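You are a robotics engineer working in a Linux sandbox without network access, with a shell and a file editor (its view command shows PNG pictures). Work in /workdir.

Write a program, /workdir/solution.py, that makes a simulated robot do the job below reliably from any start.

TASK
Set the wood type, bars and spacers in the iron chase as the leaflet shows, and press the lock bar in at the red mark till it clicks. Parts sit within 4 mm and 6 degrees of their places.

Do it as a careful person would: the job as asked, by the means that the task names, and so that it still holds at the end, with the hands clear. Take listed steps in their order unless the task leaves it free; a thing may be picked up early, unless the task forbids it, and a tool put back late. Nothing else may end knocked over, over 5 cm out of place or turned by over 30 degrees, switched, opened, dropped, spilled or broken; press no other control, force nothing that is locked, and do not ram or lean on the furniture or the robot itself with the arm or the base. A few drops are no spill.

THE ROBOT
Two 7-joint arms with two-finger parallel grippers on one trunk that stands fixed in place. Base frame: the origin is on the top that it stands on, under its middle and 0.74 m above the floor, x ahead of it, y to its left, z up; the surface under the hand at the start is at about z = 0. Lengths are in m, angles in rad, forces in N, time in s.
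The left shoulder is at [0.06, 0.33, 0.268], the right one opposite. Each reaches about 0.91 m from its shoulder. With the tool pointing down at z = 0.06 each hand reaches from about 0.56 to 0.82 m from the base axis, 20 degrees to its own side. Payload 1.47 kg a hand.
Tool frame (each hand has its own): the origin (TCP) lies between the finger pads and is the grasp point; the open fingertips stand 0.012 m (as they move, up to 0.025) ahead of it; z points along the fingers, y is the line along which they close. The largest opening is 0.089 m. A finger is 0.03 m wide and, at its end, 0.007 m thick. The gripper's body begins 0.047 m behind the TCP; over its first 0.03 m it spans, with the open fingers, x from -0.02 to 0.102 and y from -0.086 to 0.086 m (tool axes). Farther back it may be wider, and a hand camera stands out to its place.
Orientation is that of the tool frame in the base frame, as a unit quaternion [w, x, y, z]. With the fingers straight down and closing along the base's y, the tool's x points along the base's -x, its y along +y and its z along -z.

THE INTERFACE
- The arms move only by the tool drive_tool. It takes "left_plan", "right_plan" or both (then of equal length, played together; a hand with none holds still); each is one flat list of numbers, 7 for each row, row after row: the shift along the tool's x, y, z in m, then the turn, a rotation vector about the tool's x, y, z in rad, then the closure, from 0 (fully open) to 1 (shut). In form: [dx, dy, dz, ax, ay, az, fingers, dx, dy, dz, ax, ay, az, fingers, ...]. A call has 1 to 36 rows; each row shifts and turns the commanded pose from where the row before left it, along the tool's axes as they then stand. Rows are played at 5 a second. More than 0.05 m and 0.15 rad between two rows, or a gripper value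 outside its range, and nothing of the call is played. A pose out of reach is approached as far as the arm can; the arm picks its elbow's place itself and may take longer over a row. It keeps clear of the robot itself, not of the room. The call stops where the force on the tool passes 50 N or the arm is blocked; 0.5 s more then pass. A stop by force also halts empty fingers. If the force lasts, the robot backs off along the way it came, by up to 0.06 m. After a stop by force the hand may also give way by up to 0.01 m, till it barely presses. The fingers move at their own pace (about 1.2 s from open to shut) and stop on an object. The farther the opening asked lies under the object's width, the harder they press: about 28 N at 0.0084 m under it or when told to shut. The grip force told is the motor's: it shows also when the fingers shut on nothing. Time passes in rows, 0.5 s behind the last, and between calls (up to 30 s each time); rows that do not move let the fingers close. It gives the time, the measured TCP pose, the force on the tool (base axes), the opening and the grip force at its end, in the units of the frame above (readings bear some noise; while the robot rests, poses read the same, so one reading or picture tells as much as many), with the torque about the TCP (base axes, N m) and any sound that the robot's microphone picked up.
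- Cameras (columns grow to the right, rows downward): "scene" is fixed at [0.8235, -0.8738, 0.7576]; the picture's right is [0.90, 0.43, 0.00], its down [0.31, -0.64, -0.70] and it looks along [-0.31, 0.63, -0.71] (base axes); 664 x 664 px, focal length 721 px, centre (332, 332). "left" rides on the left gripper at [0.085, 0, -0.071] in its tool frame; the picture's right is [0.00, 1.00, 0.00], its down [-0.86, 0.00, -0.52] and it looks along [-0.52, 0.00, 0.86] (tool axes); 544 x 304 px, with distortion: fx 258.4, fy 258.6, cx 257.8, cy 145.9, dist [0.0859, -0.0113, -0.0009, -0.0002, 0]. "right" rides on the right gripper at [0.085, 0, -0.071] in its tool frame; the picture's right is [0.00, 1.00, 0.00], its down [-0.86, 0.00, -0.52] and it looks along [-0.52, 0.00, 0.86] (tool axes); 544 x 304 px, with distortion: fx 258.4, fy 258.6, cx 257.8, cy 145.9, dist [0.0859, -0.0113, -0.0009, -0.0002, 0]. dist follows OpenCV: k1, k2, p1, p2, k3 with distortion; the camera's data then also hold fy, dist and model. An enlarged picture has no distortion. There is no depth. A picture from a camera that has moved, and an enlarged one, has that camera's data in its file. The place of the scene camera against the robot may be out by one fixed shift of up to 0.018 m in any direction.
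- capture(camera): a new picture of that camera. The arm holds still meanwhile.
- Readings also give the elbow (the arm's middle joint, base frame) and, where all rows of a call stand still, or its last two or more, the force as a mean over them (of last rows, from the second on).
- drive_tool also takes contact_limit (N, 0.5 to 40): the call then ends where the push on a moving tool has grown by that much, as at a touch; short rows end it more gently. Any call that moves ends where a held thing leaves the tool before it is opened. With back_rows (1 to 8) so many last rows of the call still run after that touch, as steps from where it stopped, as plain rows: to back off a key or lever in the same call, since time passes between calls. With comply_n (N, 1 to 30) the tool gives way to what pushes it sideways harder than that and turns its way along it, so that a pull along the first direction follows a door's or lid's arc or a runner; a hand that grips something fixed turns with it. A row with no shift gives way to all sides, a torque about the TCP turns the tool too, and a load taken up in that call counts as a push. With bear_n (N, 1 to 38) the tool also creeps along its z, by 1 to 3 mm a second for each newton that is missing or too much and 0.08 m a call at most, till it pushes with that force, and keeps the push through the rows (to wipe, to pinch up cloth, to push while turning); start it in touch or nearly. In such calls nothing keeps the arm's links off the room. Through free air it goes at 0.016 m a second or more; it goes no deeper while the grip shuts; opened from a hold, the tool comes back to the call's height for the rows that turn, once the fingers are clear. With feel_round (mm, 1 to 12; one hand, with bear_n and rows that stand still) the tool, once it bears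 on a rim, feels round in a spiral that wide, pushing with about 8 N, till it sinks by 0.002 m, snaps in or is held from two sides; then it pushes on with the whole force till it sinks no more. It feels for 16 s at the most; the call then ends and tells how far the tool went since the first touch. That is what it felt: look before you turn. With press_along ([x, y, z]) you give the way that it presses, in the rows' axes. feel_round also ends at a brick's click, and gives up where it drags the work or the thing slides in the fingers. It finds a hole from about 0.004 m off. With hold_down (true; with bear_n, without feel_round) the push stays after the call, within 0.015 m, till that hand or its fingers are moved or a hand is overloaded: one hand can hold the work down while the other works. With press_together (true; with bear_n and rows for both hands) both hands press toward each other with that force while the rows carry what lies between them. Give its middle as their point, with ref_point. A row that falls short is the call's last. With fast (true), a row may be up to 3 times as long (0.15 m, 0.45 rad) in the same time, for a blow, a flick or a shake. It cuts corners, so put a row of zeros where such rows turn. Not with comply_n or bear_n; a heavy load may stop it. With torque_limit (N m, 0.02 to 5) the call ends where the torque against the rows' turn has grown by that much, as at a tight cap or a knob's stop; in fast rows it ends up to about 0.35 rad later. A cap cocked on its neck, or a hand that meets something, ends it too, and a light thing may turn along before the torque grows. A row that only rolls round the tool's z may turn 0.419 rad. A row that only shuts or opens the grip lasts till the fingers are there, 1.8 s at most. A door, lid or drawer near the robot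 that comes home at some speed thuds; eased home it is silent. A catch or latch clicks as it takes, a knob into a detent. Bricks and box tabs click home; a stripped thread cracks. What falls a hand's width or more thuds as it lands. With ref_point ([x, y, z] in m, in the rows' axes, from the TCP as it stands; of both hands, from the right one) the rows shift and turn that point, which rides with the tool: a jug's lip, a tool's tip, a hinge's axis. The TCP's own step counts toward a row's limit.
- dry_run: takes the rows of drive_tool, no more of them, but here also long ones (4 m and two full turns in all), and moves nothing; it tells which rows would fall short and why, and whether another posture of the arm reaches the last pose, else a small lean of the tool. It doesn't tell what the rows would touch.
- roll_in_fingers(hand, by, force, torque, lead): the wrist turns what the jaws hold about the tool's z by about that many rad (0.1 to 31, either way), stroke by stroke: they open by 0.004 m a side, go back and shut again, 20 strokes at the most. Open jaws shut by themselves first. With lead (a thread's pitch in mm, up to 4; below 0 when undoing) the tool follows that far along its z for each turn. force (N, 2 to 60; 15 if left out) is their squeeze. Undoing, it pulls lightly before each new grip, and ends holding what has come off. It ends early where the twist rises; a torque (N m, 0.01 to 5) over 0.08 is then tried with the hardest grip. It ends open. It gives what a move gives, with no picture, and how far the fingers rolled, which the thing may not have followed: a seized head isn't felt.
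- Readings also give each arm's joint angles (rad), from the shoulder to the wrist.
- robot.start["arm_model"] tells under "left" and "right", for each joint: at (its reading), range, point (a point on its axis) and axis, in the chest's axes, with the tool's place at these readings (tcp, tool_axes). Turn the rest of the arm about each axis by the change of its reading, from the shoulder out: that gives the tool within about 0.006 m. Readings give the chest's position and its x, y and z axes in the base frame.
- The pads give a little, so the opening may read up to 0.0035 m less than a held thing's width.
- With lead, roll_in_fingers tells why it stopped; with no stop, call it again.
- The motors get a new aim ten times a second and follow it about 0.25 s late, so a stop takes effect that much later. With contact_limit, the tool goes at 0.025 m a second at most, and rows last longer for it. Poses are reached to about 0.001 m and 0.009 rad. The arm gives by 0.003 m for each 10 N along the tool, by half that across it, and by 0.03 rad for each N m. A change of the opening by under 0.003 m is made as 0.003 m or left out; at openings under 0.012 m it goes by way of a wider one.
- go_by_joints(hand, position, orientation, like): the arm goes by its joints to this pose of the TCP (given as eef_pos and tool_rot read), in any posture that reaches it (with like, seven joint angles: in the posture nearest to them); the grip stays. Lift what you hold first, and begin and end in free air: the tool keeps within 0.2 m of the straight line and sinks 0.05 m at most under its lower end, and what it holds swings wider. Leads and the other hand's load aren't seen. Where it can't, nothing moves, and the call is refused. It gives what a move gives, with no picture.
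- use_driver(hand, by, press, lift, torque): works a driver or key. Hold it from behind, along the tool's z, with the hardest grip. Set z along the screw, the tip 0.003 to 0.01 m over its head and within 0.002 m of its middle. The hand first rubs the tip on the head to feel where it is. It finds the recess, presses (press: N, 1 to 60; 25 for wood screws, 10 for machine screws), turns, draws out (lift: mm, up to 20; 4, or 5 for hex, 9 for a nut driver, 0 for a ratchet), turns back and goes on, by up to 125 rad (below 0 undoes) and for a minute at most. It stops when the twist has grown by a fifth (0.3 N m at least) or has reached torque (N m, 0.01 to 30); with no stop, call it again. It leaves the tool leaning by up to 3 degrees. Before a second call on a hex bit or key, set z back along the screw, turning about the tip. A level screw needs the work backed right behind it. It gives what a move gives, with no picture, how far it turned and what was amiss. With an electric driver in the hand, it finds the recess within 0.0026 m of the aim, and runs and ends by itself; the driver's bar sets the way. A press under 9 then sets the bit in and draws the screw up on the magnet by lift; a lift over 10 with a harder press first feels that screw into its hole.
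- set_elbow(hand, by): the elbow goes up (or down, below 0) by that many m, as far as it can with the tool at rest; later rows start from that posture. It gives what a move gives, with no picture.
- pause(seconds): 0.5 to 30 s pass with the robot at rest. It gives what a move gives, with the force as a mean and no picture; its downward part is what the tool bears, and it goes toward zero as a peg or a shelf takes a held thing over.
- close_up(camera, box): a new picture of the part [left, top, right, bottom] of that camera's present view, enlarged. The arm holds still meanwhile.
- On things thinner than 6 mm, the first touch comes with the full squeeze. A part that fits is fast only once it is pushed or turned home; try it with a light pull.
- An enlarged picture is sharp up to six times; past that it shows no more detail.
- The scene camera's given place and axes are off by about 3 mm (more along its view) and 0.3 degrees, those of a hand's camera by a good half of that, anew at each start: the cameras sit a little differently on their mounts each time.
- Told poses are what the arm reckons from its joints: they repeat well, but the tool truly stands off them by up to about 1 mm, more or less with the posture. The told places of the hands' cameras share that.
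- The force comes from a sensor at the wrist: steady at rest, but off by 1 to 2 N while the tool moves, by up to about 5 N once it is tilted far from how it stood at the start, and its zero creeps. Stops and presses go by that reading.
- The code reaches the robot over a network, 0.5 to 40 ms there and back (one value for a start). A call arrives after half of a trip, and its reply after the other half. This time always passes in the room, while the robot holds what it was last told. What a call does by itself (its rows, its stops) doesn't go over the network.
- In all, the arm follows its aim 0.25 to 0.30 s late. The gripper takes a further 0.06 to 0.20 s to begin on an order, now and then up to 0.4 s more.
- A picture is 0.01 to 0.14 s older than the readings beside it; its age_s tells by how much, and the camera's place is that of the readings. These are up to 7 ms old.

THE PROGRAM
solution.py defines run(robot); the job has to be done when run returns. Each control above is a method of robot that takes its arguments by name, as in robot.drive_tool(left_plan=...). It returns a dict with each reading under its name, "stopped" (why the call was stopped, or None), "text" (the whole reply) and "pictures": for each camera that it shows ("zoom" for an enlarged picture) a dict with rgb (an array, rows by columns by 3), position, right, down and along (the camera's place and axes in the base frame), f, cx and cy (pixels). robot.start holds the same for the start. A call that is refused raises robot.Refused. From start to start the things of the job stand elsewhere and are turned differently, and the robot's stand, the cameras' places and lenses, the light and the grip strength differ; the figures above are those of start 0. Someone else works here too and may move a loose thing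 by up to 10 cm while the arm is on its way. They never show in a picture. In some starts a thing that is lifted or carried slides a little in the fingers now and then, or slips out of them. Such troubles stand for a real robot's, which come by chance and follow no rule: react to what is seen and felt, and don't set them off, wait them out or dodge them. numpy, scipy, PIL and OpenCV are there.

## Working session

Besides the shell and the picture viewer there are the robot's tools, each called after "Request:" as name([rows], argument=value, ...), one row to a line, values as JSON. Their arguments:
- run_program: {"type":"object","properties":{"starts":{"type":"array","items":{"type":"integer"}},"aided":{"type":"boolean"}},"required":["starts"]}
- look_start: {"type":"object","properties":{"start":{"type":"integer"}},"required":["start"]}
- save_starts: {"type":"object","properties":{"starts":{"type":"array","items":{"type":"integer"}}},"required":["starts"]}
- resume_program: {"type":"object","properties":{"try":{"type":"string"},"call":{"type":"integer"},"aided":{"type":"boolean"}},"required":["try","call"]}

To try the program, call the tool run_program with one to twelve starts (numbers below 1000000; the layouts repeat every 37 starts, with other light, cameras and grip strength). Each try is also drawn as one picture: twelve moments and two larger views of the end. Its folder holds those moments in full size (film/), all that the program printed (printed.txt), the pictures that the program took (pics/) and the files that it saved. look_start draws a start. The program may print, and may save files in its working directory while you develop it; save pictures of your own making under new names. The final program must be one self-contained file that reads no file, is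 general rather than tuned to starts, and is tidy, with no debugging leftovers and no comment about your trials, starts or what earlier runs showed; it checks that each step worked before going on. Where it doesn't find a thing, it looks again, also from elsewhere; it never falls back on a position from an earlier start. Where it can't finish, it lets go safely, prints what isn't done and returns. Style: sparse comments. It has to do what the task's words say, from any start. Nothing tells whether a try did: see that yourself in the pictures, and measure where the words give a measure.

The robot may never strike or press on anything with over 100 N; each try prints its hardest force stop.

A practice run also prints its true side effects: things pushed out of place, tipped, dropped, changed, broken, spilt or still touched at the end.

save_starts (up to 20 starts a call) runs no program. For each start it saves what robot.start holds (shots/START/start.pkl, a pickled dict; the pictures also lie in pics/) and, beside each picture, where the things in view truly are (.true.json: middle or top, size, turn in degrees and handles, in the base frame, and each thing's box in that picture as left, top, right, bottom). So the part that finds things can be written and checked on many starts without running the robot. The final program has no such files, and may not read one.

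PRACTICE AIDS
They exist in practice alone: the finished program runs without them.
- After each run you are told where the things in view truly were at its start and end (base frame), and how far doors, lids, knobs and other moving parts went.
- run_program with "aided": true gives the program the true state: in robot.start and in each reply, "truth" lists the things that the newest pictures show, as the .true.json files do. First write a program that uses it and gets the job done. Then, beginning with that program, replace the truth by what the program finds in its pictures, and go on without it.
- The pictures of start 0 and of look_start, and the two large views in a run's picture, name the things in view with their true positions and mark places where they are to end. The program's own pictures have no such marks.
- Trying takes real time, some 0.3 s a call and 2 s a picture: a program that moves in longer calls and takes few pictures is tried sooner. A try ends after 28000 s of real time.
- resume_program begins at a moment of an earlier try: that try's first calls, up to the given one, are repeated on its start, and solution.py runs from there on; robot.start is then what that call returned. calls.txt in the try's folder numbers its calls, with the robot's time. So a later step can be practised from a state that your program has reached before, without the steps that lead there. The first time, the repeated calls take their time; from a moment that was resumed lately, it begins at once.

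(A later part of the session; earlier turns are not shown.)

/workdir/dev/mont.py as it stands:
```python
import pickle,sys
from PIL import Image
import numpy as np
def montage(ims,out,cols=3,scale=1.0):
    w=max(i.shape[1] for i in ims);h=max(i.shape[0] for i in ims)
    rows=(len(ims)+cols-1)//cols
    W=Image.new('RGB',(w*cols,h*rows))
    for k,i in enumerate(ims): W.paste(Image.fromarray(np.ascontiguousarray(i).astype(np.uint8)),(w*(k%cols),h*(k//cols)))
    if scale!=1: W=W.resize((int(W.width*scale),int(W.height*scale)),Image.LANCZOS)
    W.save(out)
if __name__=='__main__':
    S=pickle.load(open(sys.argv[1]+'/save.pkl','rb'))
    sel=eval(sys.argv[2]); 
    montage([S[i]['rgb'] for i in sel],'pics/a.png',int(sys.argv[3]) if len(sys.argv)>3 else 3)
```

```bash
cd /workdir; cat src/80_job.py
```

```text
# ---------------------------------------------------------------- the forme

FORME = (["bar"], ["spacer", *"NEPO", "spacer"], ["bar"], [*"OIDUTS"], ["bar"], ["lock"])
GAP = 0.4 * MM


class Slot:
    """A part's place in the chase's frame."""

    def __init__(self, kind, x, y, last):
        self.kind, self.last, self.T = kind, last, pose([x, y, kind.half[2]])

    @property
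    def solids(self):
        return moved(self.T, self.kind.solids)


def lay_out():
    slots, back = [], HALF_DEPTH - MM
    for row in FORME:
        kinds = [KINDS[name] for name in row]
        left = -(sum(kind.size[0] + GAP for kind in kinds) - GAP) / 2
        for i, kind in enumerate(kinds):
            slots.append(Slot(kind, left + kind.half[0], back - kind.half[1], i == len(kinds) - 1))
            left += kind.size[0] + GAP
        back -= kinds[0].size[1] + GAP
    return slots


SLOTS = lay_out()
LOCK = SLOTS[-1]


def letting_go(slot, grip_pose, width):
    """How high over the floor and how far short of its place a part has to be let go, for the fingers' sake."""
    solids = [FLOOR, *WALLS] + solids_of(SLOTS[:SLOTS.index(slot)])
    hand = moved(slot.T @ grip_pose, finger_boxes(width) + finger_boxes(width + 4 * MM))
    room = slot.T[1, 3] - slot.kind.half[1] + HALF_DEPTH - FINGER_THIN - 3 * MM
    shorts = [short for short in np.arange(11, 20, 2) * MM if short < room] or [0]
    for drop, short in product(np.arange(0.5, 5.6, 0.5) * MM, shorts):
        if clearance(moved(pose([MM, -short, drop]), hand), solids) > 0.9 * MM:
            return drop, short
    return None


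@lru_cache(None)
def grip_depth(slot):
    """The deepest grip with which the part can be put on the floor, else a shallow one."""
    for depth in np.array([12, 10, 9, 8, 7]) * MM:
        grip = setting_grip(slot.kind, depth, 1)
        plan = letting_go(slot, grip.T, grip.width)
        if plan and plan[0] < 1.1 * MM and depth < slot.kind.half[2] + 2 * MM:
            return depth
    return 6 * MM


# ---------------------------------------------------------------- the job

BOARD_PLACES = [(x, 0.015, 0) for x in (0.32, 0.17, -0.17, -0.32)]
OUTER_PLACES = [(-0.45, 0.03, 0), (0.43, 0, 0), (0.3, -0.17, 0), (0.1, -0.2, 0), (-0.1, -0.2, 0), (-0.27, -0.13, 0),
                (-0.3, 0.17, 0)]
CHASE_PLACES = [(0, 0, 0), (0, 0, 0.03)]
STAGES = [(x, y) for y in (-0.185, -0.245) for x in (0.15, 0.05, 0.25, -0.05)]
BACK, LEFT = 0.0, np.pi / 2
TRIES = 12


class Job:
    def __init__(self, robot):
        self.robot, self.bench = robot, Bench(robot)
        self.arm, self.width, self.locked = self.bench.arm, 0.0, False
        self.tries, self.pushes = Counter(), Counter()

    def park_other_hand(self):
        other = Arm(self.robot, "left")
        high = shifted(other.aim, (0.42 - other.aim[2, 3]) * UP)
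        other.line(high, high, pose(np.r_[other.shoulder[:2] + (0.27, 0.03), 0.42], high[:3, :3]))

    def error(self, slot, T):
        """How far a pose is off the slot: along x, y and z of the chase, and turned."""
        local = inverse(self.bench.chase @ slot.T) @ T
        ways = 1 + slot.kind.two_way
        return np.r_[local[:3, 3], wrap(ways * heading_of(local)) / ways]

    # ------------------------------------------------------------ taking

    def seek(self, slot):
        """A part that is or may be the one for the slot, seen just now, with the pictures that show it."""
        bench = self.bench

        def candidates():
            return [part for part in bench.loose
                    if part.kind is slot.kind or (slot.kind.letter and part.kind in BLOCKS)]

        def merit(part):
            return (min(part.score, 0.65) + 0.05 * bool(self.direct(part, slot)) - 0.2 * part.toppled
                    - 0.05 * np.linalg.norm(part.place - bench.chase[:3, 3]) + 0.2 * bench.near_chase(part.place, 0))

        places = [*apply(bench.room, BOARD_PLACES), *apply(bench.chase, CHASE_PLACES), *apply(bench.room, OUTER_PLACES)]
        search = [(place, spin) for spin in (0, np.pi / 2) for place in places]
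        for _ in range(len(search) + 6):
            if not candidates():
                if not search:
                    break
                bench.look_round(*search.pop(0))
                continue
            old = max(candidates(), key=merit)
            if old.toppled and abs(old.T[2, 2]) < 0.7:
                pictures = bench.look(old.place, np.arctan2(old.T[1, 2], old.T[0, 2]) + np.pi, lean=0)
            else:
                pictures = bench.look(old.place, bench.nearer(heading_of(old.T)))
            if old in bench.loose:
                bench.loose.remove(old)
            for part in candidates():
                if np.linalg.norm(part.place - old.place) < 0.02:
                    return part, pictures
        raise Hopeless(f"no {slot.kind.name} was found")

    def direct(self, part, slot):
        """A grip with which the part can go straight into the slot: (turn of the part, grip, opening) or None."""
        bench, options = self.bench, []
        if part.toppled or part.kind is not slot.kind:
            return None
        for flip, side in product((np.eye(4), HALF_TURN)[:1 + part.kind.two_way], (1, -1)):
            grip = setting_grip(part.kind, grip_depth(slot), side)
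            if self.arm.posture(bench.chase @ slot.T @ grip.T) is None:
                continue
            tool = part.T @ flip @ grip.T
            if opening := best_opening(bench, part, tool, grip.width):
                spin = abs(wrap(heading_of(tool) - heading_of(self.arm.aim)))
                options.append((opening / MM - spin + side, flip, grip, opening))
        return max(options, key=lambda option: option[0])[1:] if options else None

    def pick(self, part, grip, opening, pictures):
        bench, arm, kind = self.bench, self.arm, part.kind
        arm.asked = opening
        bench.travel(backed(part.T @ grip.approach, HOVER))
        picture = bench.shoot(corners_of(part.solids, 12 * MM))
        others = near(part.place, bench.solids(but=part), 0.11)
        flat = np.abs(part.T[2, :3]).max() > 0.99999
        T = fit(kind.shape, part.T, [picture] + pictures * (not flat), (2.5, 2, 1.5, 1, 1), others, FLAT if flat else FREE)
        bench.misses.append(part.place)
        if judge(kind, T, [picture], others) < 0.4 or apart(T, part.T)[0] > 6 * MM:
            raise Trouble(f"the {kind.name} is no longer where it was")
        part.T, tool = T, T @ grip.approach
        arm.line(backed(tool, 0.75 * HOVER))
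        if arm.creep(tool):
            arm.line(backed(tool, HOVER), step=0.01)
            raise Trouble(f"the fingers met something at the {kind.name}")
        before = arm.measured
        arm.fingers(grip.width - 12 * MM)
        widest = grip.width if np.allclose(grip.approach, grip.T) else np.linalg.norm(kind.size[:2])
        if not grip.width - 5 * MM < arm.opening < widest + 2.5 * MM:
            arm.fingers(opening)
            arm.line(backed(tool, HOVER), step=0.01)
            raise Trouble(f"the fingers missed the {kind.name}")
        bench.misses.pop()
        bench.loose.remove(part)
        bench.held, self.width = Part(kind, inverse(grip.T)), grip.width
        bench.held.T[[0, 2], 3] = (inverse(before) @ T)[[0, 2], 3]
        arm.line(shifted(tool, 8 * MM * UP), shifted(backed(tool, 0.01), 0.02 * UP), step=0.008)
        self.check_hold()

    @property
    def holding(self):
        return self.bench.held and self.arm.opening > self.width - 7 * MM

    def check_hold(self):
        if not self.holding:
            raise Trouble(f"the {self.bench.held.kind.name} slipped from the fingers")

    def see_held(self):
        """Measures how far the part has slid down in the fingers, and whether it still sits square."""
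        bench, held = self.bench, self.bench.held
        self.check_hold()
        picture = bench.shoot()
        kept = np.kron(np.eye(2), picture.tool[:3, :3].T)[[0, 3, 4]]
        tries = []
        for slide in np.array([0, 2.5, 5, 7.5]) * MM:
            T = fit(held.kind.shape, picture.tool @ shifted(held.T, slide * UP), [picture], (1.5, 1, 0.8, 0.6, 0.6), held=kept)
            tries.append((judge(held.kind, T, [picture]) - slide / 0.08, inverse(picture.tool) @ T))
        held.score, T = max(tries, key=lambda x: x[0])
        if T[2, 3] - held.place[2] > 1.5 * MM:
            held.T = shifted(held.T, (T[2, 3] - held.place[2] - 0.5 * MM) * UP)
        return picture

    def release(self):
        """Opens a little and draws the hand back; returns the part as it was let go."""
        bench, arm = self.bench, self.arm
        part = Part(bench.held.kind, arm.measured @ bench.held.T)
        arm.fingers(max(self.width, arm.opening) + 4 * MM)
        bench.held = None
        arm.line(backed(arm.aim, 0.025), step=0.008)
        return part

    # ------------------------------------------------------------ taking anew

    def stage_for(self, kind, grip, width, up):
        """A pose on the free table for a part held so, with this axis of it upward."""
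        bench = self.bench
        solids = bench.solids()
        things = [solid for solid in solids if solid[1][0] < 0.5]
        axis = np.cross(up, UP)
        lying = turn((unit(axis) if axis.any() else X_AXIS) * np.arccos(up[2]))
        spins = (0, 180) if kind.long else (0, 180, 90, -90, 45, -45, 135, -135)
        options = []
        for (x, y), spin in product(STAGES, spins):
            T = bench.room @ pose([x, y, np.abs(up) @ kind.half - 14 * MM], turn(spin * DEG * UP) @ lying)
            tool = T @ grip
            if (clearance(moved(T, kind.solids), things) > 0.035
                    and clearance(moved(tool, hand_boxes(width + 4 * MM)), solids) > MM
                    and (q := self.arm.posture(tool)) is not None):
                options.append((abs(q[4]) + 3 * max(0, 0.6 - q[5]) + 0.3 * abs(q[6]) + abs(q[3] - 2), T))
        return min(options, key=lambda option: option[0])[1] if options else None

    def move_aside(self, part, pictures):
        """Carries a part to the free table, turning it nearer to upright if it is not."""
        options = []
        for cost, grip in rough_grips(part):
            ups = [up for up in np.r_[np.eye(3), -np.eye(3)] if abs(up @ grip.T[:3, 1]) < 0.1 and -up @ grip.T[:3, 2] > 0.45]
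            options += [(cost - 6 * up[2] - 2 * np.log(-up @ grip.T[:3, 2]), grip, up) for up in ups
                        if up[2] > part.T[2, 2] + 0.5 or not part.toppled and up[2] > 0.5]
        for _, grip, up in sorted(options, key=lambda option: option[0]):
            opening = best_opening(self.bench, part, part.T @ grip.approach, grip.width)
            stage = self.stage_for(part.kind, grip.T, grip.width, up) if opening else None
            if stage is not None:
                self.pick(part, grip, opening, pictures)
                self.put_down(stage)
                return True
        return False

    def put_down(self, stage):
        bench, arm = self.bench, self.arm
        tool = stage @ inverse(bench.held.T)
        bench.travel(shifted(tool, 0.02 * UP))
        self.check_hold()
        arm.creep(shifted(tool, -6 * MM * UP), 2 * MM, 3.0)
        self.check_hold()
        bench.loose.append(Part(self.release().kind, stage))

    def put_back(self):
        """Lays what the hand holds on the free table."""
        held = self.bench.held
        upward = (self.arm.aim @ held.T)[2, :3]
        up = np.sign(upward) * (np.abs(upward) == np.abs(upward).max())
        stage = self.stage_for(held.kind, inverse(held.T), self.width, up)
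        if stage is None:
            raise Trouble(f"there is no room to put the {held.kind.name} down")
        self.put_down(stage)

    # ------------------------------------------------------------ setting

    def lower(self, slot):
        """Brings the held part down into the chase, against the part or wall on its left, and lets it go."""
        bench, arm, kind = self.bench, self.arm, slot.kind

        def tool(x, y, z, pitch=0.0):
            return bench.chase @ shifted(slot.T, [x, y, z]) @ pose(rotation=-pitch * Y_AXIS) @ inverse(bench.held.T)

        def offset():
            return self.error(slot, arm.measured @ bench.held.T)[:3]

        def slide(x, y, z, pitch=0.0, play=0.3 * MM):
            goal = tool(x, y, z, pitch)
            way = unit(bench.chase[:3, :3].T @ (goal[:3, 3] - arm.aim[:3, 3]))
            touched = arm.creep(goal, 0.8 * MM, 3.0)
            self.check_hold()
            return (offset() - play * way)[:2] if touched else (x, y)

        def sink(x, y, z, pitch=0.0):
            touched = arm.creep(tool(x, y, z, pitch), 2 * MM)
            self.check_hold()
            if touched and offset()[2] > max(z + 3 * MM, 8 * MM):
                raise Trouble(f"the {kind.name} met something in the chase")
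            return offset()[2] + 0.8 * MM if touched else z

        bench.travel(tool(3 * MM, -13 * MM * (slot is not LOCK), 0.03))
        picture = self.see_held()
        if not bench.shows_chase([picture], bench.chase, moved(picture.tool, bench.held.solids)):
            raise Trouble("the chase is no longer where it was")
        plan = letting_go(slot, inverse(bench.held.T), self.width)
        if bench.held.score < 0.4 or plan is None:
            raise Trouble(f"the {kind.name} has slid in the fingers")
        drop, short = plan
        x, y, over_rim = 3 * MM, -short if short else -2.5 * MM, RIM + 1.5 * MM
        arm.line(tool(x, y, 0.026))
        if kind.long:
            x, pitch = 2 * MM, 2.5 * DEG
            if not short:
                x, y = slide(x, 0.6 * MM, sink(x, y, over_rim))
            x, _ = slide(-2.2 * MM, y, sink(x, y, RIM + 0.5 * MM, pitch), pitch, 0.9 * MM)
            x = max(x, -1.2 * MM)
            sink(x, y, RIM - 2.5 * MM)
            sink(x, y, drop)
        elif slot.last:
            x, _ = slide(-1.5 * MM, y, sink(x, y, over_rim), play=0.6 * MM)
            sink(x, y, drop)
        else:
            slide(-0.6 * MM, y, sink(x, y, drop))
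        part = self.release()
        part.T = pose(np.r_[part.place[:2], bench.chase[2, 3] + kind.half[2]], heading_of(part.T) * UP)
        bench.set[slot] = part

    def push(self, slot, toward):
        """Pushes a part home with the fingers, toward the back or the left of the chase."""
        bench, arm, part = self.bench, self.arm, self.bench.set[slot]
        frame = bench.chase @ pose(rotation=toward * UP)
        place = apply(inverse(frame), part.place)
        way = apply(inverse(frame) @ bench.chase, slot.T[:3, 3])[1] + MM - place[1]
        others = moved(inverse(frame), bench.solids(but=part))
        heading = np.round(heading_of(inverse(frame) @ arm.aim) / np.pi) * np.pi
        high = part.kind.size[2] - FINGER_STEP + MM
        # (turn of the tool, opening, height of the tips): with the fingers' flat, with their edges, with one finger
        styles = [(90, 0.06, 4 * MM) if part.kind.long else (0, 0, high), (90, 0, 5.5 * MM), (0, 0.033, high)]
        for (spin, opening, tips), aside, flip in product(styles, np.array([0, 3, -3, 6, -6, 9, -9]) * MM, (0, np.pi)):
            behind = part.kind.half[int(toward == BACK)] + (FINGER_HALF_WIDTH if spin else opening / 2 + FINGER_THIN)
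            touch = pose([place[0] + aside, place[1] - behind, tips + tip_ahead(opening)],
                         pointing_down(heading + spin * DEG + flip))
            start, end = shifted(touch, -1.8 * MM * Y_AXIS), shifted(touch, way * Y_AXIS)
            fingers = [solid for T in (start, shifted(end, -3.5 * MM * Y_AXIS)) for solid in moved(T, hand_boxes(opening))]
            if clearance(fingers, others) > 0.9 * MM and arm.posture(frame @ start) is not None:
                break
        else:
            return
        arm.fingers(opening)
        bench.travel(frame @ shifted(start, (0.031 - tips) * UP))
        if not arm.creep(frame @ start):
            arm.creep(frame @ end, 1.5 * MM)
            reached = apply(inverse(frame), arm.measured[:3, 3])[1] - touch[1, 3]
            part.T = pose(apply(frame, place + max(reached, 0) * Y_AXIS), bench.chase[:3, :3])
            arm.line(shifted(arm.aim, -2 * MM * frame[:3, 1]))
        arm.line(shifted(arm.aim, 0.03 * UP), step=0.01)

    def inspect(self):
        """Measures the set parts anew; those that are not seated near their places count as loose again."""
        bench = self.bench
        pictures = bench.view_chase()
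        if not bench.follow_chase(pictures):
            pictures = bench.find_chase_again()
        for slot, part in list(bench.set.items()):
            if not (self.seen_in(slot, pictures) and self.pushable(slot, part)):
                bench.loose.append(bench.set.pop(slot))

    def seen_in(self, slot, pictures):
        """Fits a set part to the pictures; tells whether they show it."""
        bench = self.bench
        kind, part = slot.kind, bench.set[slot]
        others = near(part.place, bench.fixed + solids_of(x for x in bench.set.values() if x is not part), 0.11)
        for reaches in ((2, 1.5, 1, 0.8, 0.8), (5, 4, 3, 2, 1.5, 1, 0.8, 0.8)):
            T = fit(kind.top, part.T, pictures, reaches, others, LEVEL if slot is LOCK else FLAT)
            part.score = judge(kind, T, pictures, others, kind.top)
            if part.score > 0.65:
                break
            # Later parts hide the edges of the low ones, whose colour then has to do.
            if slot is not list(bench.set)[-1] and colouring(kind, part.T, pictures, others) > 0.6:
                return True
        part.T = T
        return part.score > 0.45

    def pushable(self, slot, part):
        """Whether the part stands on the floor of the chase where pushing brings it into the slot."""
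        x, y, z, angle = self.error(slot, part.T)
        return (part.kind is slot.kind and tilt_of(part.T) < 3 * DEG and abs(z) < (7 if slot is LOCK else 2) * MM
                and -4 * MM < x < 9 * MM and -0.03 < y < 5 * MM and abs(angle) < 12 * DEG)

    def wanted_push(self, slot):
        x, y, _, angle = self.error(slot, self.bench.set[slot].T)
        if slot is LOCK or self.pushes[slot] >= 4:
            return None
        if x > (2.5 * MM if slot.last else 0.9 * MM) and not slot.kind.long and y > -1.2 * MM:
            return LEFT
        return BACK if y < -1.2 * MM or abs(angle) > 4 * DEG else None

    def fill(self, slot):
        """Takes the next step toward getting a part into the slot."""
        bench = self.bench
        part, pictures = self.seek(slot)
        if self.pushable(slot, part):
            bench.loose.remove(part)
            bench.set[slot] = part
        elif way := self.direct(part, slot):
            flip, grip, opening = way
            part.T = part.T @ flip
            self.pick(part, grip, opening, pictures)
            self.lower(slot)
            self.pushes[slot] = 0
        else:
            nearest = sorted(bench.loose, key=lambda other: clearance(other.solids, part.solids))
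            if not any(self.move_aside(other, pictures) for other in nearest[:4]
                       if clearance(other.solids, part.solids) < 0.04):
                raise Trouble(f"the {part.kind.name} cannot be taken")

    def press(self):
        """Presses on the lock bar's red rib, harder and harder till it clicks."""
        bench, arm = self.bench, self.arm
        self.inspect()
        if len(bench.set) < len(SLOTS):
            return
        part = bench.set[LOCK]
        top = pose(part.place + (part.kind.half[2] + tip_ahead(0)) * UP, pointing_down(bench.nearer(heading_of(part.T))))
        arm.fingers(0)
        bench.travel(shifted(top, 0.016 * UP))
        clicks = arm.clicks
        if arm.creep(shifted(top, -6 * MM * UP), MM):
            for force in (10, 18, 25, 32, 38):
                if arm.clicks == clicks:
                    arm.play([arm.aim] * 10, bear_n=force)
            if arm.clicks == clicks:
                arm.creep(shifted(arm.aim, -0.025 * UP), 0.7 * MM, 40.0)
        arm.line(shifted(arm.aim, 0.04 * UP), step=0.01)
        self.locked = arm.clicks > clicks
        if not self.locked:
            raise Trouble("the lock bar did not click")

    # ------------------------------------------------------------ the whole

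    def step(self):
        for slot in SLOTS:
            if slot not in self.bench.set:
                return self.attempt(slot, self.fill, slot)
            if (toward := self.wanted_push(slot)) is not None:
                self.pushes[slot] += 1
                self.push(slot, toward)
                return self.inspect()
        self.attempt("pressing", self.press)

    def attempt(self, name, action, *arguments):
        self.tries[name] += 1
        if self.tries[name] > TRIES:
            raise Hopeless("a step failed again and again")
        action(*arguments)

    def recover(self):
        """Gets the hand free and empty after a step that went wrong, and looks at what came of it."""
        bench, arm = self.bench, self.arm
        where = apply(arm.measured, [0, 0, 0.02])
        if where[2] < 0.08:
            arm.line(shifted(arm.aim, 0.03 * UP), step=0.01)
        if self.holding:
            self.put_back()
        else:
            bench.held = None
            bench.look_round(np.r_[where[:2], bench.chase[2, 3]])
        if bench.near_chase(where, 0.06):
            self.inspect()

    def work(self):
        action = self.step
        while not self.locked:
            try:
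                action()
                action = self.step
            except (Trouble, self.robot.Refused):
                self.tries["recovering"] += 0.25
                if self.tries["recovering"] > TRIES:
                    raise Hopeless("too many steps failed")
                action = self.recover

    def leave(self):
        """Empties the hand and takes it up, clear of the work."""
        arm = self.arm
        with suppress(Trouble, self.robot.Refused):
            if self.holding:
                self.put_back()
        arm.line(shifted(arm.aim, max(0.2 - arm.aim[2, 3], 0) * UP))

    def left_undone(self):
        errors = {slot: self.error(slot, part.T) for slot, part in self.bench.set.items()}
        undone = [f"the {slot.kind.name} (part {i}) is not in its place" for i, slot in enumerate(SLOTS, 1)
                  if slot not in errors or np.hypot(*errors[slot][:2]) > 4 * MM or abs(errors[slot][3]) > 6 * DEG]
        return undone + ["the lock bar has not clicked"] * (not self.locked)


def run(robot):
    job = Job(robot)
    try:
        job.park_other_hand()
        job.bench.find_chase()
        for place in apply(job.bench.room, BOARD_PLACES):
            job.bench.look_round(place)
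        job.work()
        job.inspect()
    except (Trouble, Hopeless, robot.Refused) as reason:
        print(f"Stopped: {reason}.")
    job.leave()
    undone = job.left_undone()
    print("Not done: " + "; ".join(undone) + "." if undone else "The forme is set and the lock bar has clicked.")
```

```bash
cd /workdir; cat dev/hook.py dev/build.py dev/lib.py dev/ed.py dev/t6.py; ls runs
```

```text
# ================= dev hook
import pickle, traceback, time, base64
np.set_printoptions(precision=1, suppress=True, linewidth=220)
LOG = open('log.txt', 'w'); REC = []; JOB = [None]; STATES = {}; LOOKS = []
def log(*a): print(*a, file=LOG, flush=True)
class Spy:
    def __init__(s, robot): s.r = robot; s.start = robot.start; s.Refused = robot.Refused; s.n = 0; s.truth = None
    def __getattr__(s, name):
        def call(**k):
            try: r = getattr(s.r, name)(**k)
            except s.Refused as e: log('      REFUSED', name, str(e)[:200]); s.n += 1; REC.append((name, k, {})); raise
            s.n += 1
            REC.append((name, k, r))
            if name == 'close_up': s.truth = r.get('truth')
            else:
                extra = ' '.join('%s=%s' % (x[:4], v) for x, v in k.items() if 'plan' not in x and x not in ('position', 'orientation', 'like', 'hand'))
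                snd = [l for l in r['text'].split('\n') if 'heard' in l.lower()]
                if r.get('stopped') or snd or name != 'drive_tool' or 'bear_n' in k: log('      #%d' % s.n, name[:5], extra, (r.get('stopped') or '').split(';')[0].replace('(right hand): the force on the tool changed by as much as was asked', 'touch').replace('stopped in ', ''), snd or '', r.get('right_contact_force'))
            return r
        return call
def rel(T, C):
    L = inverse(C) @ T
    return '%s %s' % (L[:3, 3] * 1e3, turn_of(L) / DEG)
def wrapm(cls, name, after=None, before=None):
    f = getattr(cls, name)
    def g(self, *a, **k):
        if before: before(self, *a, **k)
        try: r = f(self, *a, **k)
        except Trouble as e:
            if not getattr(e, 'seen', 0): log('   #%d %s TROUBLE %s' % (JOB[0].robot.n, name, e))
            e.seen = 1; raise
        if after: after(self, r, *a, **k)
        return r
    setattr(cls, name, g)
def N(): return '#%d' % JOB[0].robot.n
def parts_text(b, parts): return ' '.join('%s(%.0f,%.0f,%.0f t%.0f %.2f)' % (p.kind.name, *(apply(inverse(b.room), p.place) * 1e3), tilt_of(p.T) / DEG, p.score) for p in parts)
def true_of(part):
    T = [t for t in JOB[0].robot.truth or [] if t['name'].endswith({'lock': 'lock bar', 'bar': 'furniture bar', 'block': ''}.get(part.kind.name, ' ' + part.kind.name.lower()))]
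    if not T: return ''
    t = min(T, key=lambda t: np.linalg.norm(t['centre'] - part.place))
    return 'TRUE-EST %s yaw %.0f tilt %s' % (JOB[0].bench.chase[:3, :3].T @ (t['centre'] - part.place) * 1e3, wrap(2 * (t['yaw'] * DEG - heading_of(part.T))) / 2 / DEG, t.get('tilt'))
def a_chase(b, r): log(N(), 'chase', b.chase[:3, 3] * 1e3, '%.2f' % (heading_of(b.chase) / DEG), 'eye', b.eye.offset[:3, 3] * 1e3, turn_of(b.eye.offset) / DEG)
wrapm(Bench, 'find_chase', a_chase); wrapm(Bench, 'find_chase_again', a_chase)
def a_look(b, pics, target, heading, distance=0.22, lean=0):
    LOOKS.append(dict(n=JOB[0].robot.n, count=len(pics), target=target, distance=distance, chase=b.chase, room=b.room, set=[(SLOTS.index(s), p.T) for s, p in b.set.items()]))
wrapm(Bench, 'look', a_look)
wrapm(Bench, 'look_round', lambda b, r, place, spin=0: log(N(), 'round', apply(inverse(b.room), place) * 1e3, len(b.loose), parts_text(b, b.loose) if JOB[0].tries else ''))
def a_follow(b, r, P):
    sc = support(CHASE, b.chase, P, solids_of(b.set.values()))
    if not r or sc[0] < 0.7 or apart(b.chase, b.room)[0] > 1.5 * MM: log('  ', N(), 'follow', r, rel(b.chase, b.room), '%.2f %d' % sc)
wrapm(Bench, 'follow_chase', a_follow)
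wrapm(Job, 'work', before=lambda j: log(N(), 'survey', len(j.bench.loose), parts_text(j.bench, j.bench.loose)))
wrapm(Job, 'seek', lambda j, r, slot: log(N(), 't=%.0f' % j.arm.reply['clock'], 'SLOT', SLOTS.index(slot), parts_text(j.bench, [r[0]]), 'loose', len(j.bench.loose), true_of(r[0])))
def a_pick(j, r, part, grip, opening, pics): log('  ', N(), 'picked', part.kind.name, 'open %.0f width %.1f read %.1f' % (opening * 1e3, grip.width * 1e3, j.arm.opening * 1e3), 'lean %.0f' % (180 - tilt_of(j.arm.aim) / DEG), true_of(part)); j.hold0 = j.bench.held.T.copy()
wrapm(Job, 'pick', a_pick)
def a_held(j, p):
    h = j.bench.held
    log('  ', N(), 'held', rel(h.T, j.hold0), '%.2f' % h.score, true_of(Part(h.kind, p.tool @ j.hold0)))
wrapm(Job, 'see_held', a_held)
wrapm(Bench, 'feel_floor', lambda b, r: log(N(), 'floor', r))
wrapm(Job, 'release', lambda j, r: log('  ', N(), 'released', rel(r.T, j.bench.chase @ (next(s for s in SLOTS if s not in j.bench.set).T if j.bench.near_chase(r.place, 0) else np.eye(4)))))
wrapm(Job, 'push', lambda j, r, slot, toward: log('  ', N(), 'pushed', SLOTS.index(slot), 'left' if toward else 'back', j.error(slot, j.bench.set[slot].T)[:2] * 1e3, 'opening %.0f' % (j.arm.opening * 1e3)))
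def a_inspect(j, r):
    b = j.bench; L = list(b.set.items()); full = len(L) == 16 or len(L) != j.before
    E = {s: j.error(s, p.T) for s, p in L}
    log('  ', N(), 'inspect %d/%d' % (len(L), j.before), ' '.join('%s(%.1f,%.1f,%.1f|%.2f)' % (p.kind.name[:2], *(E[s][:2] * 1e3), E[s][3] / DEG, p.score) for s, p in L if full or s is L[-1][0] or p.score < .65 or np.hypot(*E[s][:2]) > 2.5 * MM or abs(E[s][3]) > 2.5 * DEG), true_of(L[-1][1]) if L else '', ('STRAY ' + parts_text(b, b.loose[len(L) - j.before:])) if len(L) != j.before else '')
wrapm(Job, 'inspect', a_inspect, lambda j: setattr(j, 'before', len(j.bench.set)))
def kkey(k): return k.name if k.name != 'block' else 'block' + BLOCKS[k].name
ALLK = {kkey(k): k for k in [*KINDS.values(), *BLOCKS]}
def save(j):
    b = j.bench
    STATES[j.robot.n] = dict(chase=b.chase, room=b.room, loose=[(kkey(p.kind), p.T, p.score) for p in b.loose], set=[(SLOTS.index(s), p.T) for s, p in b.set.items()], eye=(b.eye.offset, b.eye.white), aim=j.arm.aim, asked=j.arm.asked)
wrapm(Job, 'step', before=save)
for _n in ('lower', 'put_down', 'move_aside', 'press', 'fill', 'leave'): wrapm(Job, _n)
wrapm(Job, 'recover', lambda j, r: log(N(), 'recovered'))
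_init = Job.__init__
def _i(self, robot):
    JOB[0] = self; _init(self, robot)
    if RESUME:
        s, b = RESUME['state'], self.bench
        b.chase, b.room = s['chase'], s.get('room', s['chase']); b.eye.offset, b.eye.white = s['eye']; self.arm.aim, self.arm.asked = s['aim'], s['asked']
        b.loose = [Part(ALLK[n], T, sc) for n, T, sc in s['loose']]; b.set = {SLOTS[i]: Part(SLOTS[i].kind, T) for i, T in s['set']}
        self.park_other_hand = b.find_chase = lambda: None
        def work():
            del b.look_round
            if 'meddle' in globals(): meddle(self)
            Job.work(self)
        b.look_round = lambda *a: None; self.work = work
Job.__init__ = _i
_run = run
def run(robot):
    spy = Spy(robot); t = time.time()
    if RESUME: spy.start = {**RESUME['start'], **RESUME['reply']}; spy.n = RESUME['n']
    first = spy.n
    try: _run(spy)
    except Exception: log(traceback.format_exc()); print(traceback.format_exc()[-300:])
    finally:
        log('real %.0f s' % (time.time() - t))
        pickle.dump(dict(start=spy.start, rec=REC, first=first, states=STATES, looks=LOOKS), open('rec.pkl', 'wb'))
#!/usr/bin/env python3
"""build.py [final | RUN CALL [meddle.py]]"""
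import sys,glob,pickle,base64,py_compile
s=''.join(open(f).read() for f in sorted(glob.glob('/workdir/src/*.py')))
a=sys.argv[1:]
if a[:1]!=['final']:
    s+=open('/workdir/dev/hook.py').read()
    if a:
        run=sorted(glob.glob('/workdir/runs/%s*'%a[0]))[-1]; n=int(a[1]); D=pickle.load(open(run+'/rec.pkl','rb'))
        if isinstance(D,tuple): D=dict(start=D[0],rec=D[1],first=0,states={n:pickle.load(open(run+'/state_%03d.pkl'%n,'rb'))})
        if n not in D['states']: print(list(D['states'])); sys.exit(1)
        start=dict(D['start']); start['pictures']={'right':{k:(v[...,:1]*0 if k=='rgb' else v) for k,v in start['pictures']['right'].items()}}; start.pop('truth',None)
        moves=[r for _,_,r in D['rec'][:n-D['first']] if 'right_eef_pos' in r]
        reply={k:v for k,v in (moves[-1] if moves else {}).items() if k not in ('pictures','truth','arm_model')}
        import zlib
        blob=base64.b64encode(zlib.compress(pickle.dumps(dict(start=start,reply=reply,n=n,state=D['states'][n])))).decode()
        s+='import zlib\nRESUME = pickle.loads(zlib.decompress(base64.b64decode(%r)))\n'%blob
        if a[2:]: s+=open(a[2]).read()
    else: s+='RESUME = None\n'
open('/workdir/solution.py','w').write(s); py_compile.compile('/workdir/solution.py',doraise=True); print(s.count('\n'),'lines')
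import sys,glob,pickle,time,json; sys.path.insert(0,'/workdir/dev')
from mont import montage
for _f in sorted(glob.glob('/workdir/src/*.py')): exec(compile(open(_f).read(),_f,'exec'))
np.set_printoptions(precision=2,suppress=True,linewidth=200)
RUNS=sorted(glob.glob('/workdir/runs/00[89]_start*'),key=lambda r:int(r.split('start')[1]))
def undist(d):
    if 'dist' not in d: return d
    K=np.array([[d['f'],0,d['cx']-.5],[0,d['fy'],d['cy']-.5],[0,0,1]]); K2=K.copy(); K2[1,1]=d['f']
    e=dict(d); e['rgb']=cv2.undistort(d['rgb'],K,np.array(d['dist']),None,K2); return e
def load(run,eye):
    D=pickle.load(open(run+'/save.pkl','rb')); P=[]
    for d in D['pics']:
        p=Picture(undist(d),eye,d['tool'][:3,3],d['opening']); p.tag=d['tag']; P.append(p)
    return D,P
def dots(im,px,col,s=1):
    for u in px:
        if np.all(np.abs(u)<5000): cv2.circle(im,(int((u[0]+.5)*s*16-8),int((u[1]+.5)*s*16-8)),10,col,-1,cv2.LINE_AA,4)
def big(p,s=1): return cv2.resize(p.rgb,None,fx=s,fy=s,interpolation=cv2.INTER_CUBIC).copy()
def kind_of(t):
    n=t['name']
    return KINDS[n[-1].upper()] if 'letter' in n else KINDS['spacer'] if 'spacer' in n else KINDS['lock'] if 'lock' in n else KINDS['bar'] if 'bar' in n else None
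def truth_pose(t): return pose(t['centre'],[0,0,t['yaw']*DEG])
def draw(im,p,shape,T,col=(0,255,0),s=1,others=()):
    X,g,o,w=edges_seen(p,shape,T,0.001,others)
    if len(X): dots(im,p.pixels(X),col,s)
def rundir(r): return sorted(glob.glob('/workdir/runs/%s*'%r))[-1]
def rec(run):
    run=rundir(run); D=pickle.load(open(run+'/rec.pkl','rb')); eye=Eye()
    if isinstance(D,tuple): D=dict(start=D[0],rec=D[1],first=0,looks=[],states={int(f[-7:-4]):pickle.load(open(f,'rb')) for f in sorted(glob.glob(run+'/state_*.pkl'))})
    S=D['states']; R=dict(enumerate(D['rec'],D['first']+1))
    if S: eye.offset,eye.white=S[min(S)]['eye']
    P={}; op=D['start']['right_grip_width']; tcp=np.array(D['start']['right_eef_pos'])
    for i,(n,k,r) in R.items():
        if 'right_grip_width' in r: op=r['right_grip_width']; tcp=np.array(r['right_eef_pos'])
        if n=='close_up' and k['camera']=='right' and r: P[i]=Picture(r['pictures']['zoom'],eye,tcp,op); P[i].truth=r.get('truth')
    return R,P,S,D
class Rob: pass
def kkey(k): return k.name if k.name != 'block' else 'block' + BLOCKS[k].name
ALLK = {kkey(k): k for k in [*KINDS.values(), *BLOCKS]}
def job_at(D,n):
    r=Rob(); r.start=D['start']; j=Job(r); b=j.bench; s=D['states'][max(k for k in D['states'] if k<=n)]
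    b.chase,b.room=s['chase'],s.get('room',s['chase']); b.eye.offset,b.eye.white=s['eye']; j.arm.aim=s['aim']
    b.loose=[Part(ALLK[k],T,sc) for k,T,sc in s['loose']]; b.set={SLOTS[i]:Part(SLOTS[i].kind,T) for i,T in s['set']}
    return j
def show(ims,cols=2,name='o'):
    h=max(i.shape[0] for i in ims); w=max(i.shape[1] for i in ims); rows=-(-len(ims)//cols); out=np.zeros((rows*h,cols*w,3),np.uint8)
    for k,i in enumerate(ims): out[k//cols*h:k//cols*h+i.shape[0],k%cols*w:k%cols*w+i.shape[1]]=i
    cv2.imwrite('/workdir/dev/%s.png'%name,out[...,::-1])
def wire(im,p,boxes,col,s=1):
    for T,h in boxes:
        c=p.pixels(apply(T,CORNERS*h))
        for i in range(8):
            for b in (1,2,4):
                if i&b==0: cv2.line(im,tuple(((c[i]+.5)*s*16-8).astype(int)),tuple(((c[i|b]+.5)*s*16-8).astype(int)),col,1,cv2.LINE_AA,4)
def sub(f,a,b,n=1):
    f='/workdir/src/'+f if '/' not in f else f
    s=open(f).read(); assert s.count(a)>=1,(f,a); assert n==0 or s.count(a)==n,(f,a,s.count(a)); open(f,'w').write(s.replace(a,b))
def between(f,a,b,new):
    f='/workdir/src/'+f if '/' not in f else f
    s=open(f).read(); i=s.index(a); j=s.index(b,i) if b else len(s); open(f,'w').write(s[:i]+new+s[j:])
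from lib import *
cal=pickle.load(open('/workdir/dev/cal3.pkl','rb')); fits=pickle.load(open('/workdir/dev/fits.pkl','rb'))
from d1 import report
_t=tumbled; CNT=[0]
import lib
def tt(*a):
    CNT[0]+=1; return _t(*a)
lib.tumbled=tt
for run in RUNS:
    eye=Eye(); D,P=load(run,eye); C,eye.offset=cal[run]; eye.balance(P[0]); t=time.time(); CNT[0]=0
    V=[p for p in P if p.tag=='sur']
    parts=find_parts(V,apply(C,[0,0,.015]),0.5,moved(C,FIXED),lambda x:apply(inverse(C),x)[...,1]<0.2)
    print(run[-7:],len(parts),'%.1fs'%(time.time()-t),'blocks',CNT[0]); sc=report(parts,fits[run]); print('      min %.2f med %.2f'%(min(sc),np.median(sc)))
    for p in parts:
        if p.toppled: print('     toppled',p.kind.name,p.kind.size,p.place,p.T[:3,2],p.score)
002_start0
003_start0
004_start0
005_start0
006_start0
007_start0
008_start0
009_start1
009_start10
009_start12
009_start16
009_start17
009_start3
009_start4
009_start6
009_start7
009_start8
010_start0
011_start0
012_start0
013_start0
013_start1
014_start1
015_start0
015_start12
015_start16
015_start8
```

```bash
cd /workdir; sed -i 's/moved(C,FIXED)/moved(C,ROOM)+moved(C,[FLOOR,*WALLS])/' dev/t6.py; cd dev; timeout 550 python3 t6.py 2>&1 | tail -60; cd ..; dev/build.py; nproc
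```

```text
_start0 16 5.5s blocks 0
      min 0.70 med 0.77
_start1 16 5.6s blocks 0
   OFF lock lock [-1.1   0.17  4.7 ] 3 deg tilt 11 0.74
      min 0.66 med 0.78
_start3 16 5.4s blocks 0
   OFF bar bar [ 0.53  2.03 -8.08] 7 deg tilt 0 0.73
      min 0.69 med 0.78
_start4 16 5.5s blocks 0
      min 0.68 med 0.77
_start6 15 5.0s blocks 0
   MISS O [ 0.86 -0.5   0.02] 0
      min 0.66 med 0.76
_start7 16 5.2s blocks 0
      min 0.70 med 0.79
_start8 16 5.7s blocks 0
   OFF O O [-5.32 -2.06  8.99] 10 deg tilt 19 0.90
   OFF lock lock [-2.29  0.33  7.17] 2 deg tilt 16 0.76
      min 0.74 med 0.80
start10 16 5.9s blocks 0
   OFF T T [-1.11  0.8  -4.02] 2 deg tilt 0 0.73
      min 0.65 med 0.71
start12 16 5.8s blocks 1
   MISS O [ 0.89 -0.46  0.02] 21
   FALSE block [ 0.87 -0.48  0.03] tilt 88 0.50
      min 0.69 med 0.76
     toppled block [0.01 0.04 0.02] [ 0.87 -0.48  0.03] [ 0.73 -0.68  0.03] 0.49875515315062685
start16 16 6.9s blocks 1
   OFF O O [ 1.23  0.81 -3.22] 1 deg tilt 0 0.60
   OFF N N [ 0.41  0.01 -1.9 ] 1 deg tilt 0 0.62
   OFF T T [ 0.49  1.98 -4.71] 2 deg tilt 0 0.76
   OFF U block [-0.72  1.81  0.72] 101 deg tilt 90 0.71
   OFF lock lock [ 0.22  0.08 -4.03] 2 deg tilt 0 0.73
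      min 0.60 med 0.77
     toppled block [0.03 0.04 0.02] [ 0.22 -0.02  0.01] [-0.54  0.84 -0.  ] 0.7071545036279316
start17 16 6.4s blocks 0
   OFF T T [-1.88  1.68 -3.11] 1 deg tilt 0 0.82
   OFF lock lock [-1.47  0.46 -3.78] 2 deg tilt 0 0.76
      min 0.74 med 0.79
1718 lines
2
```

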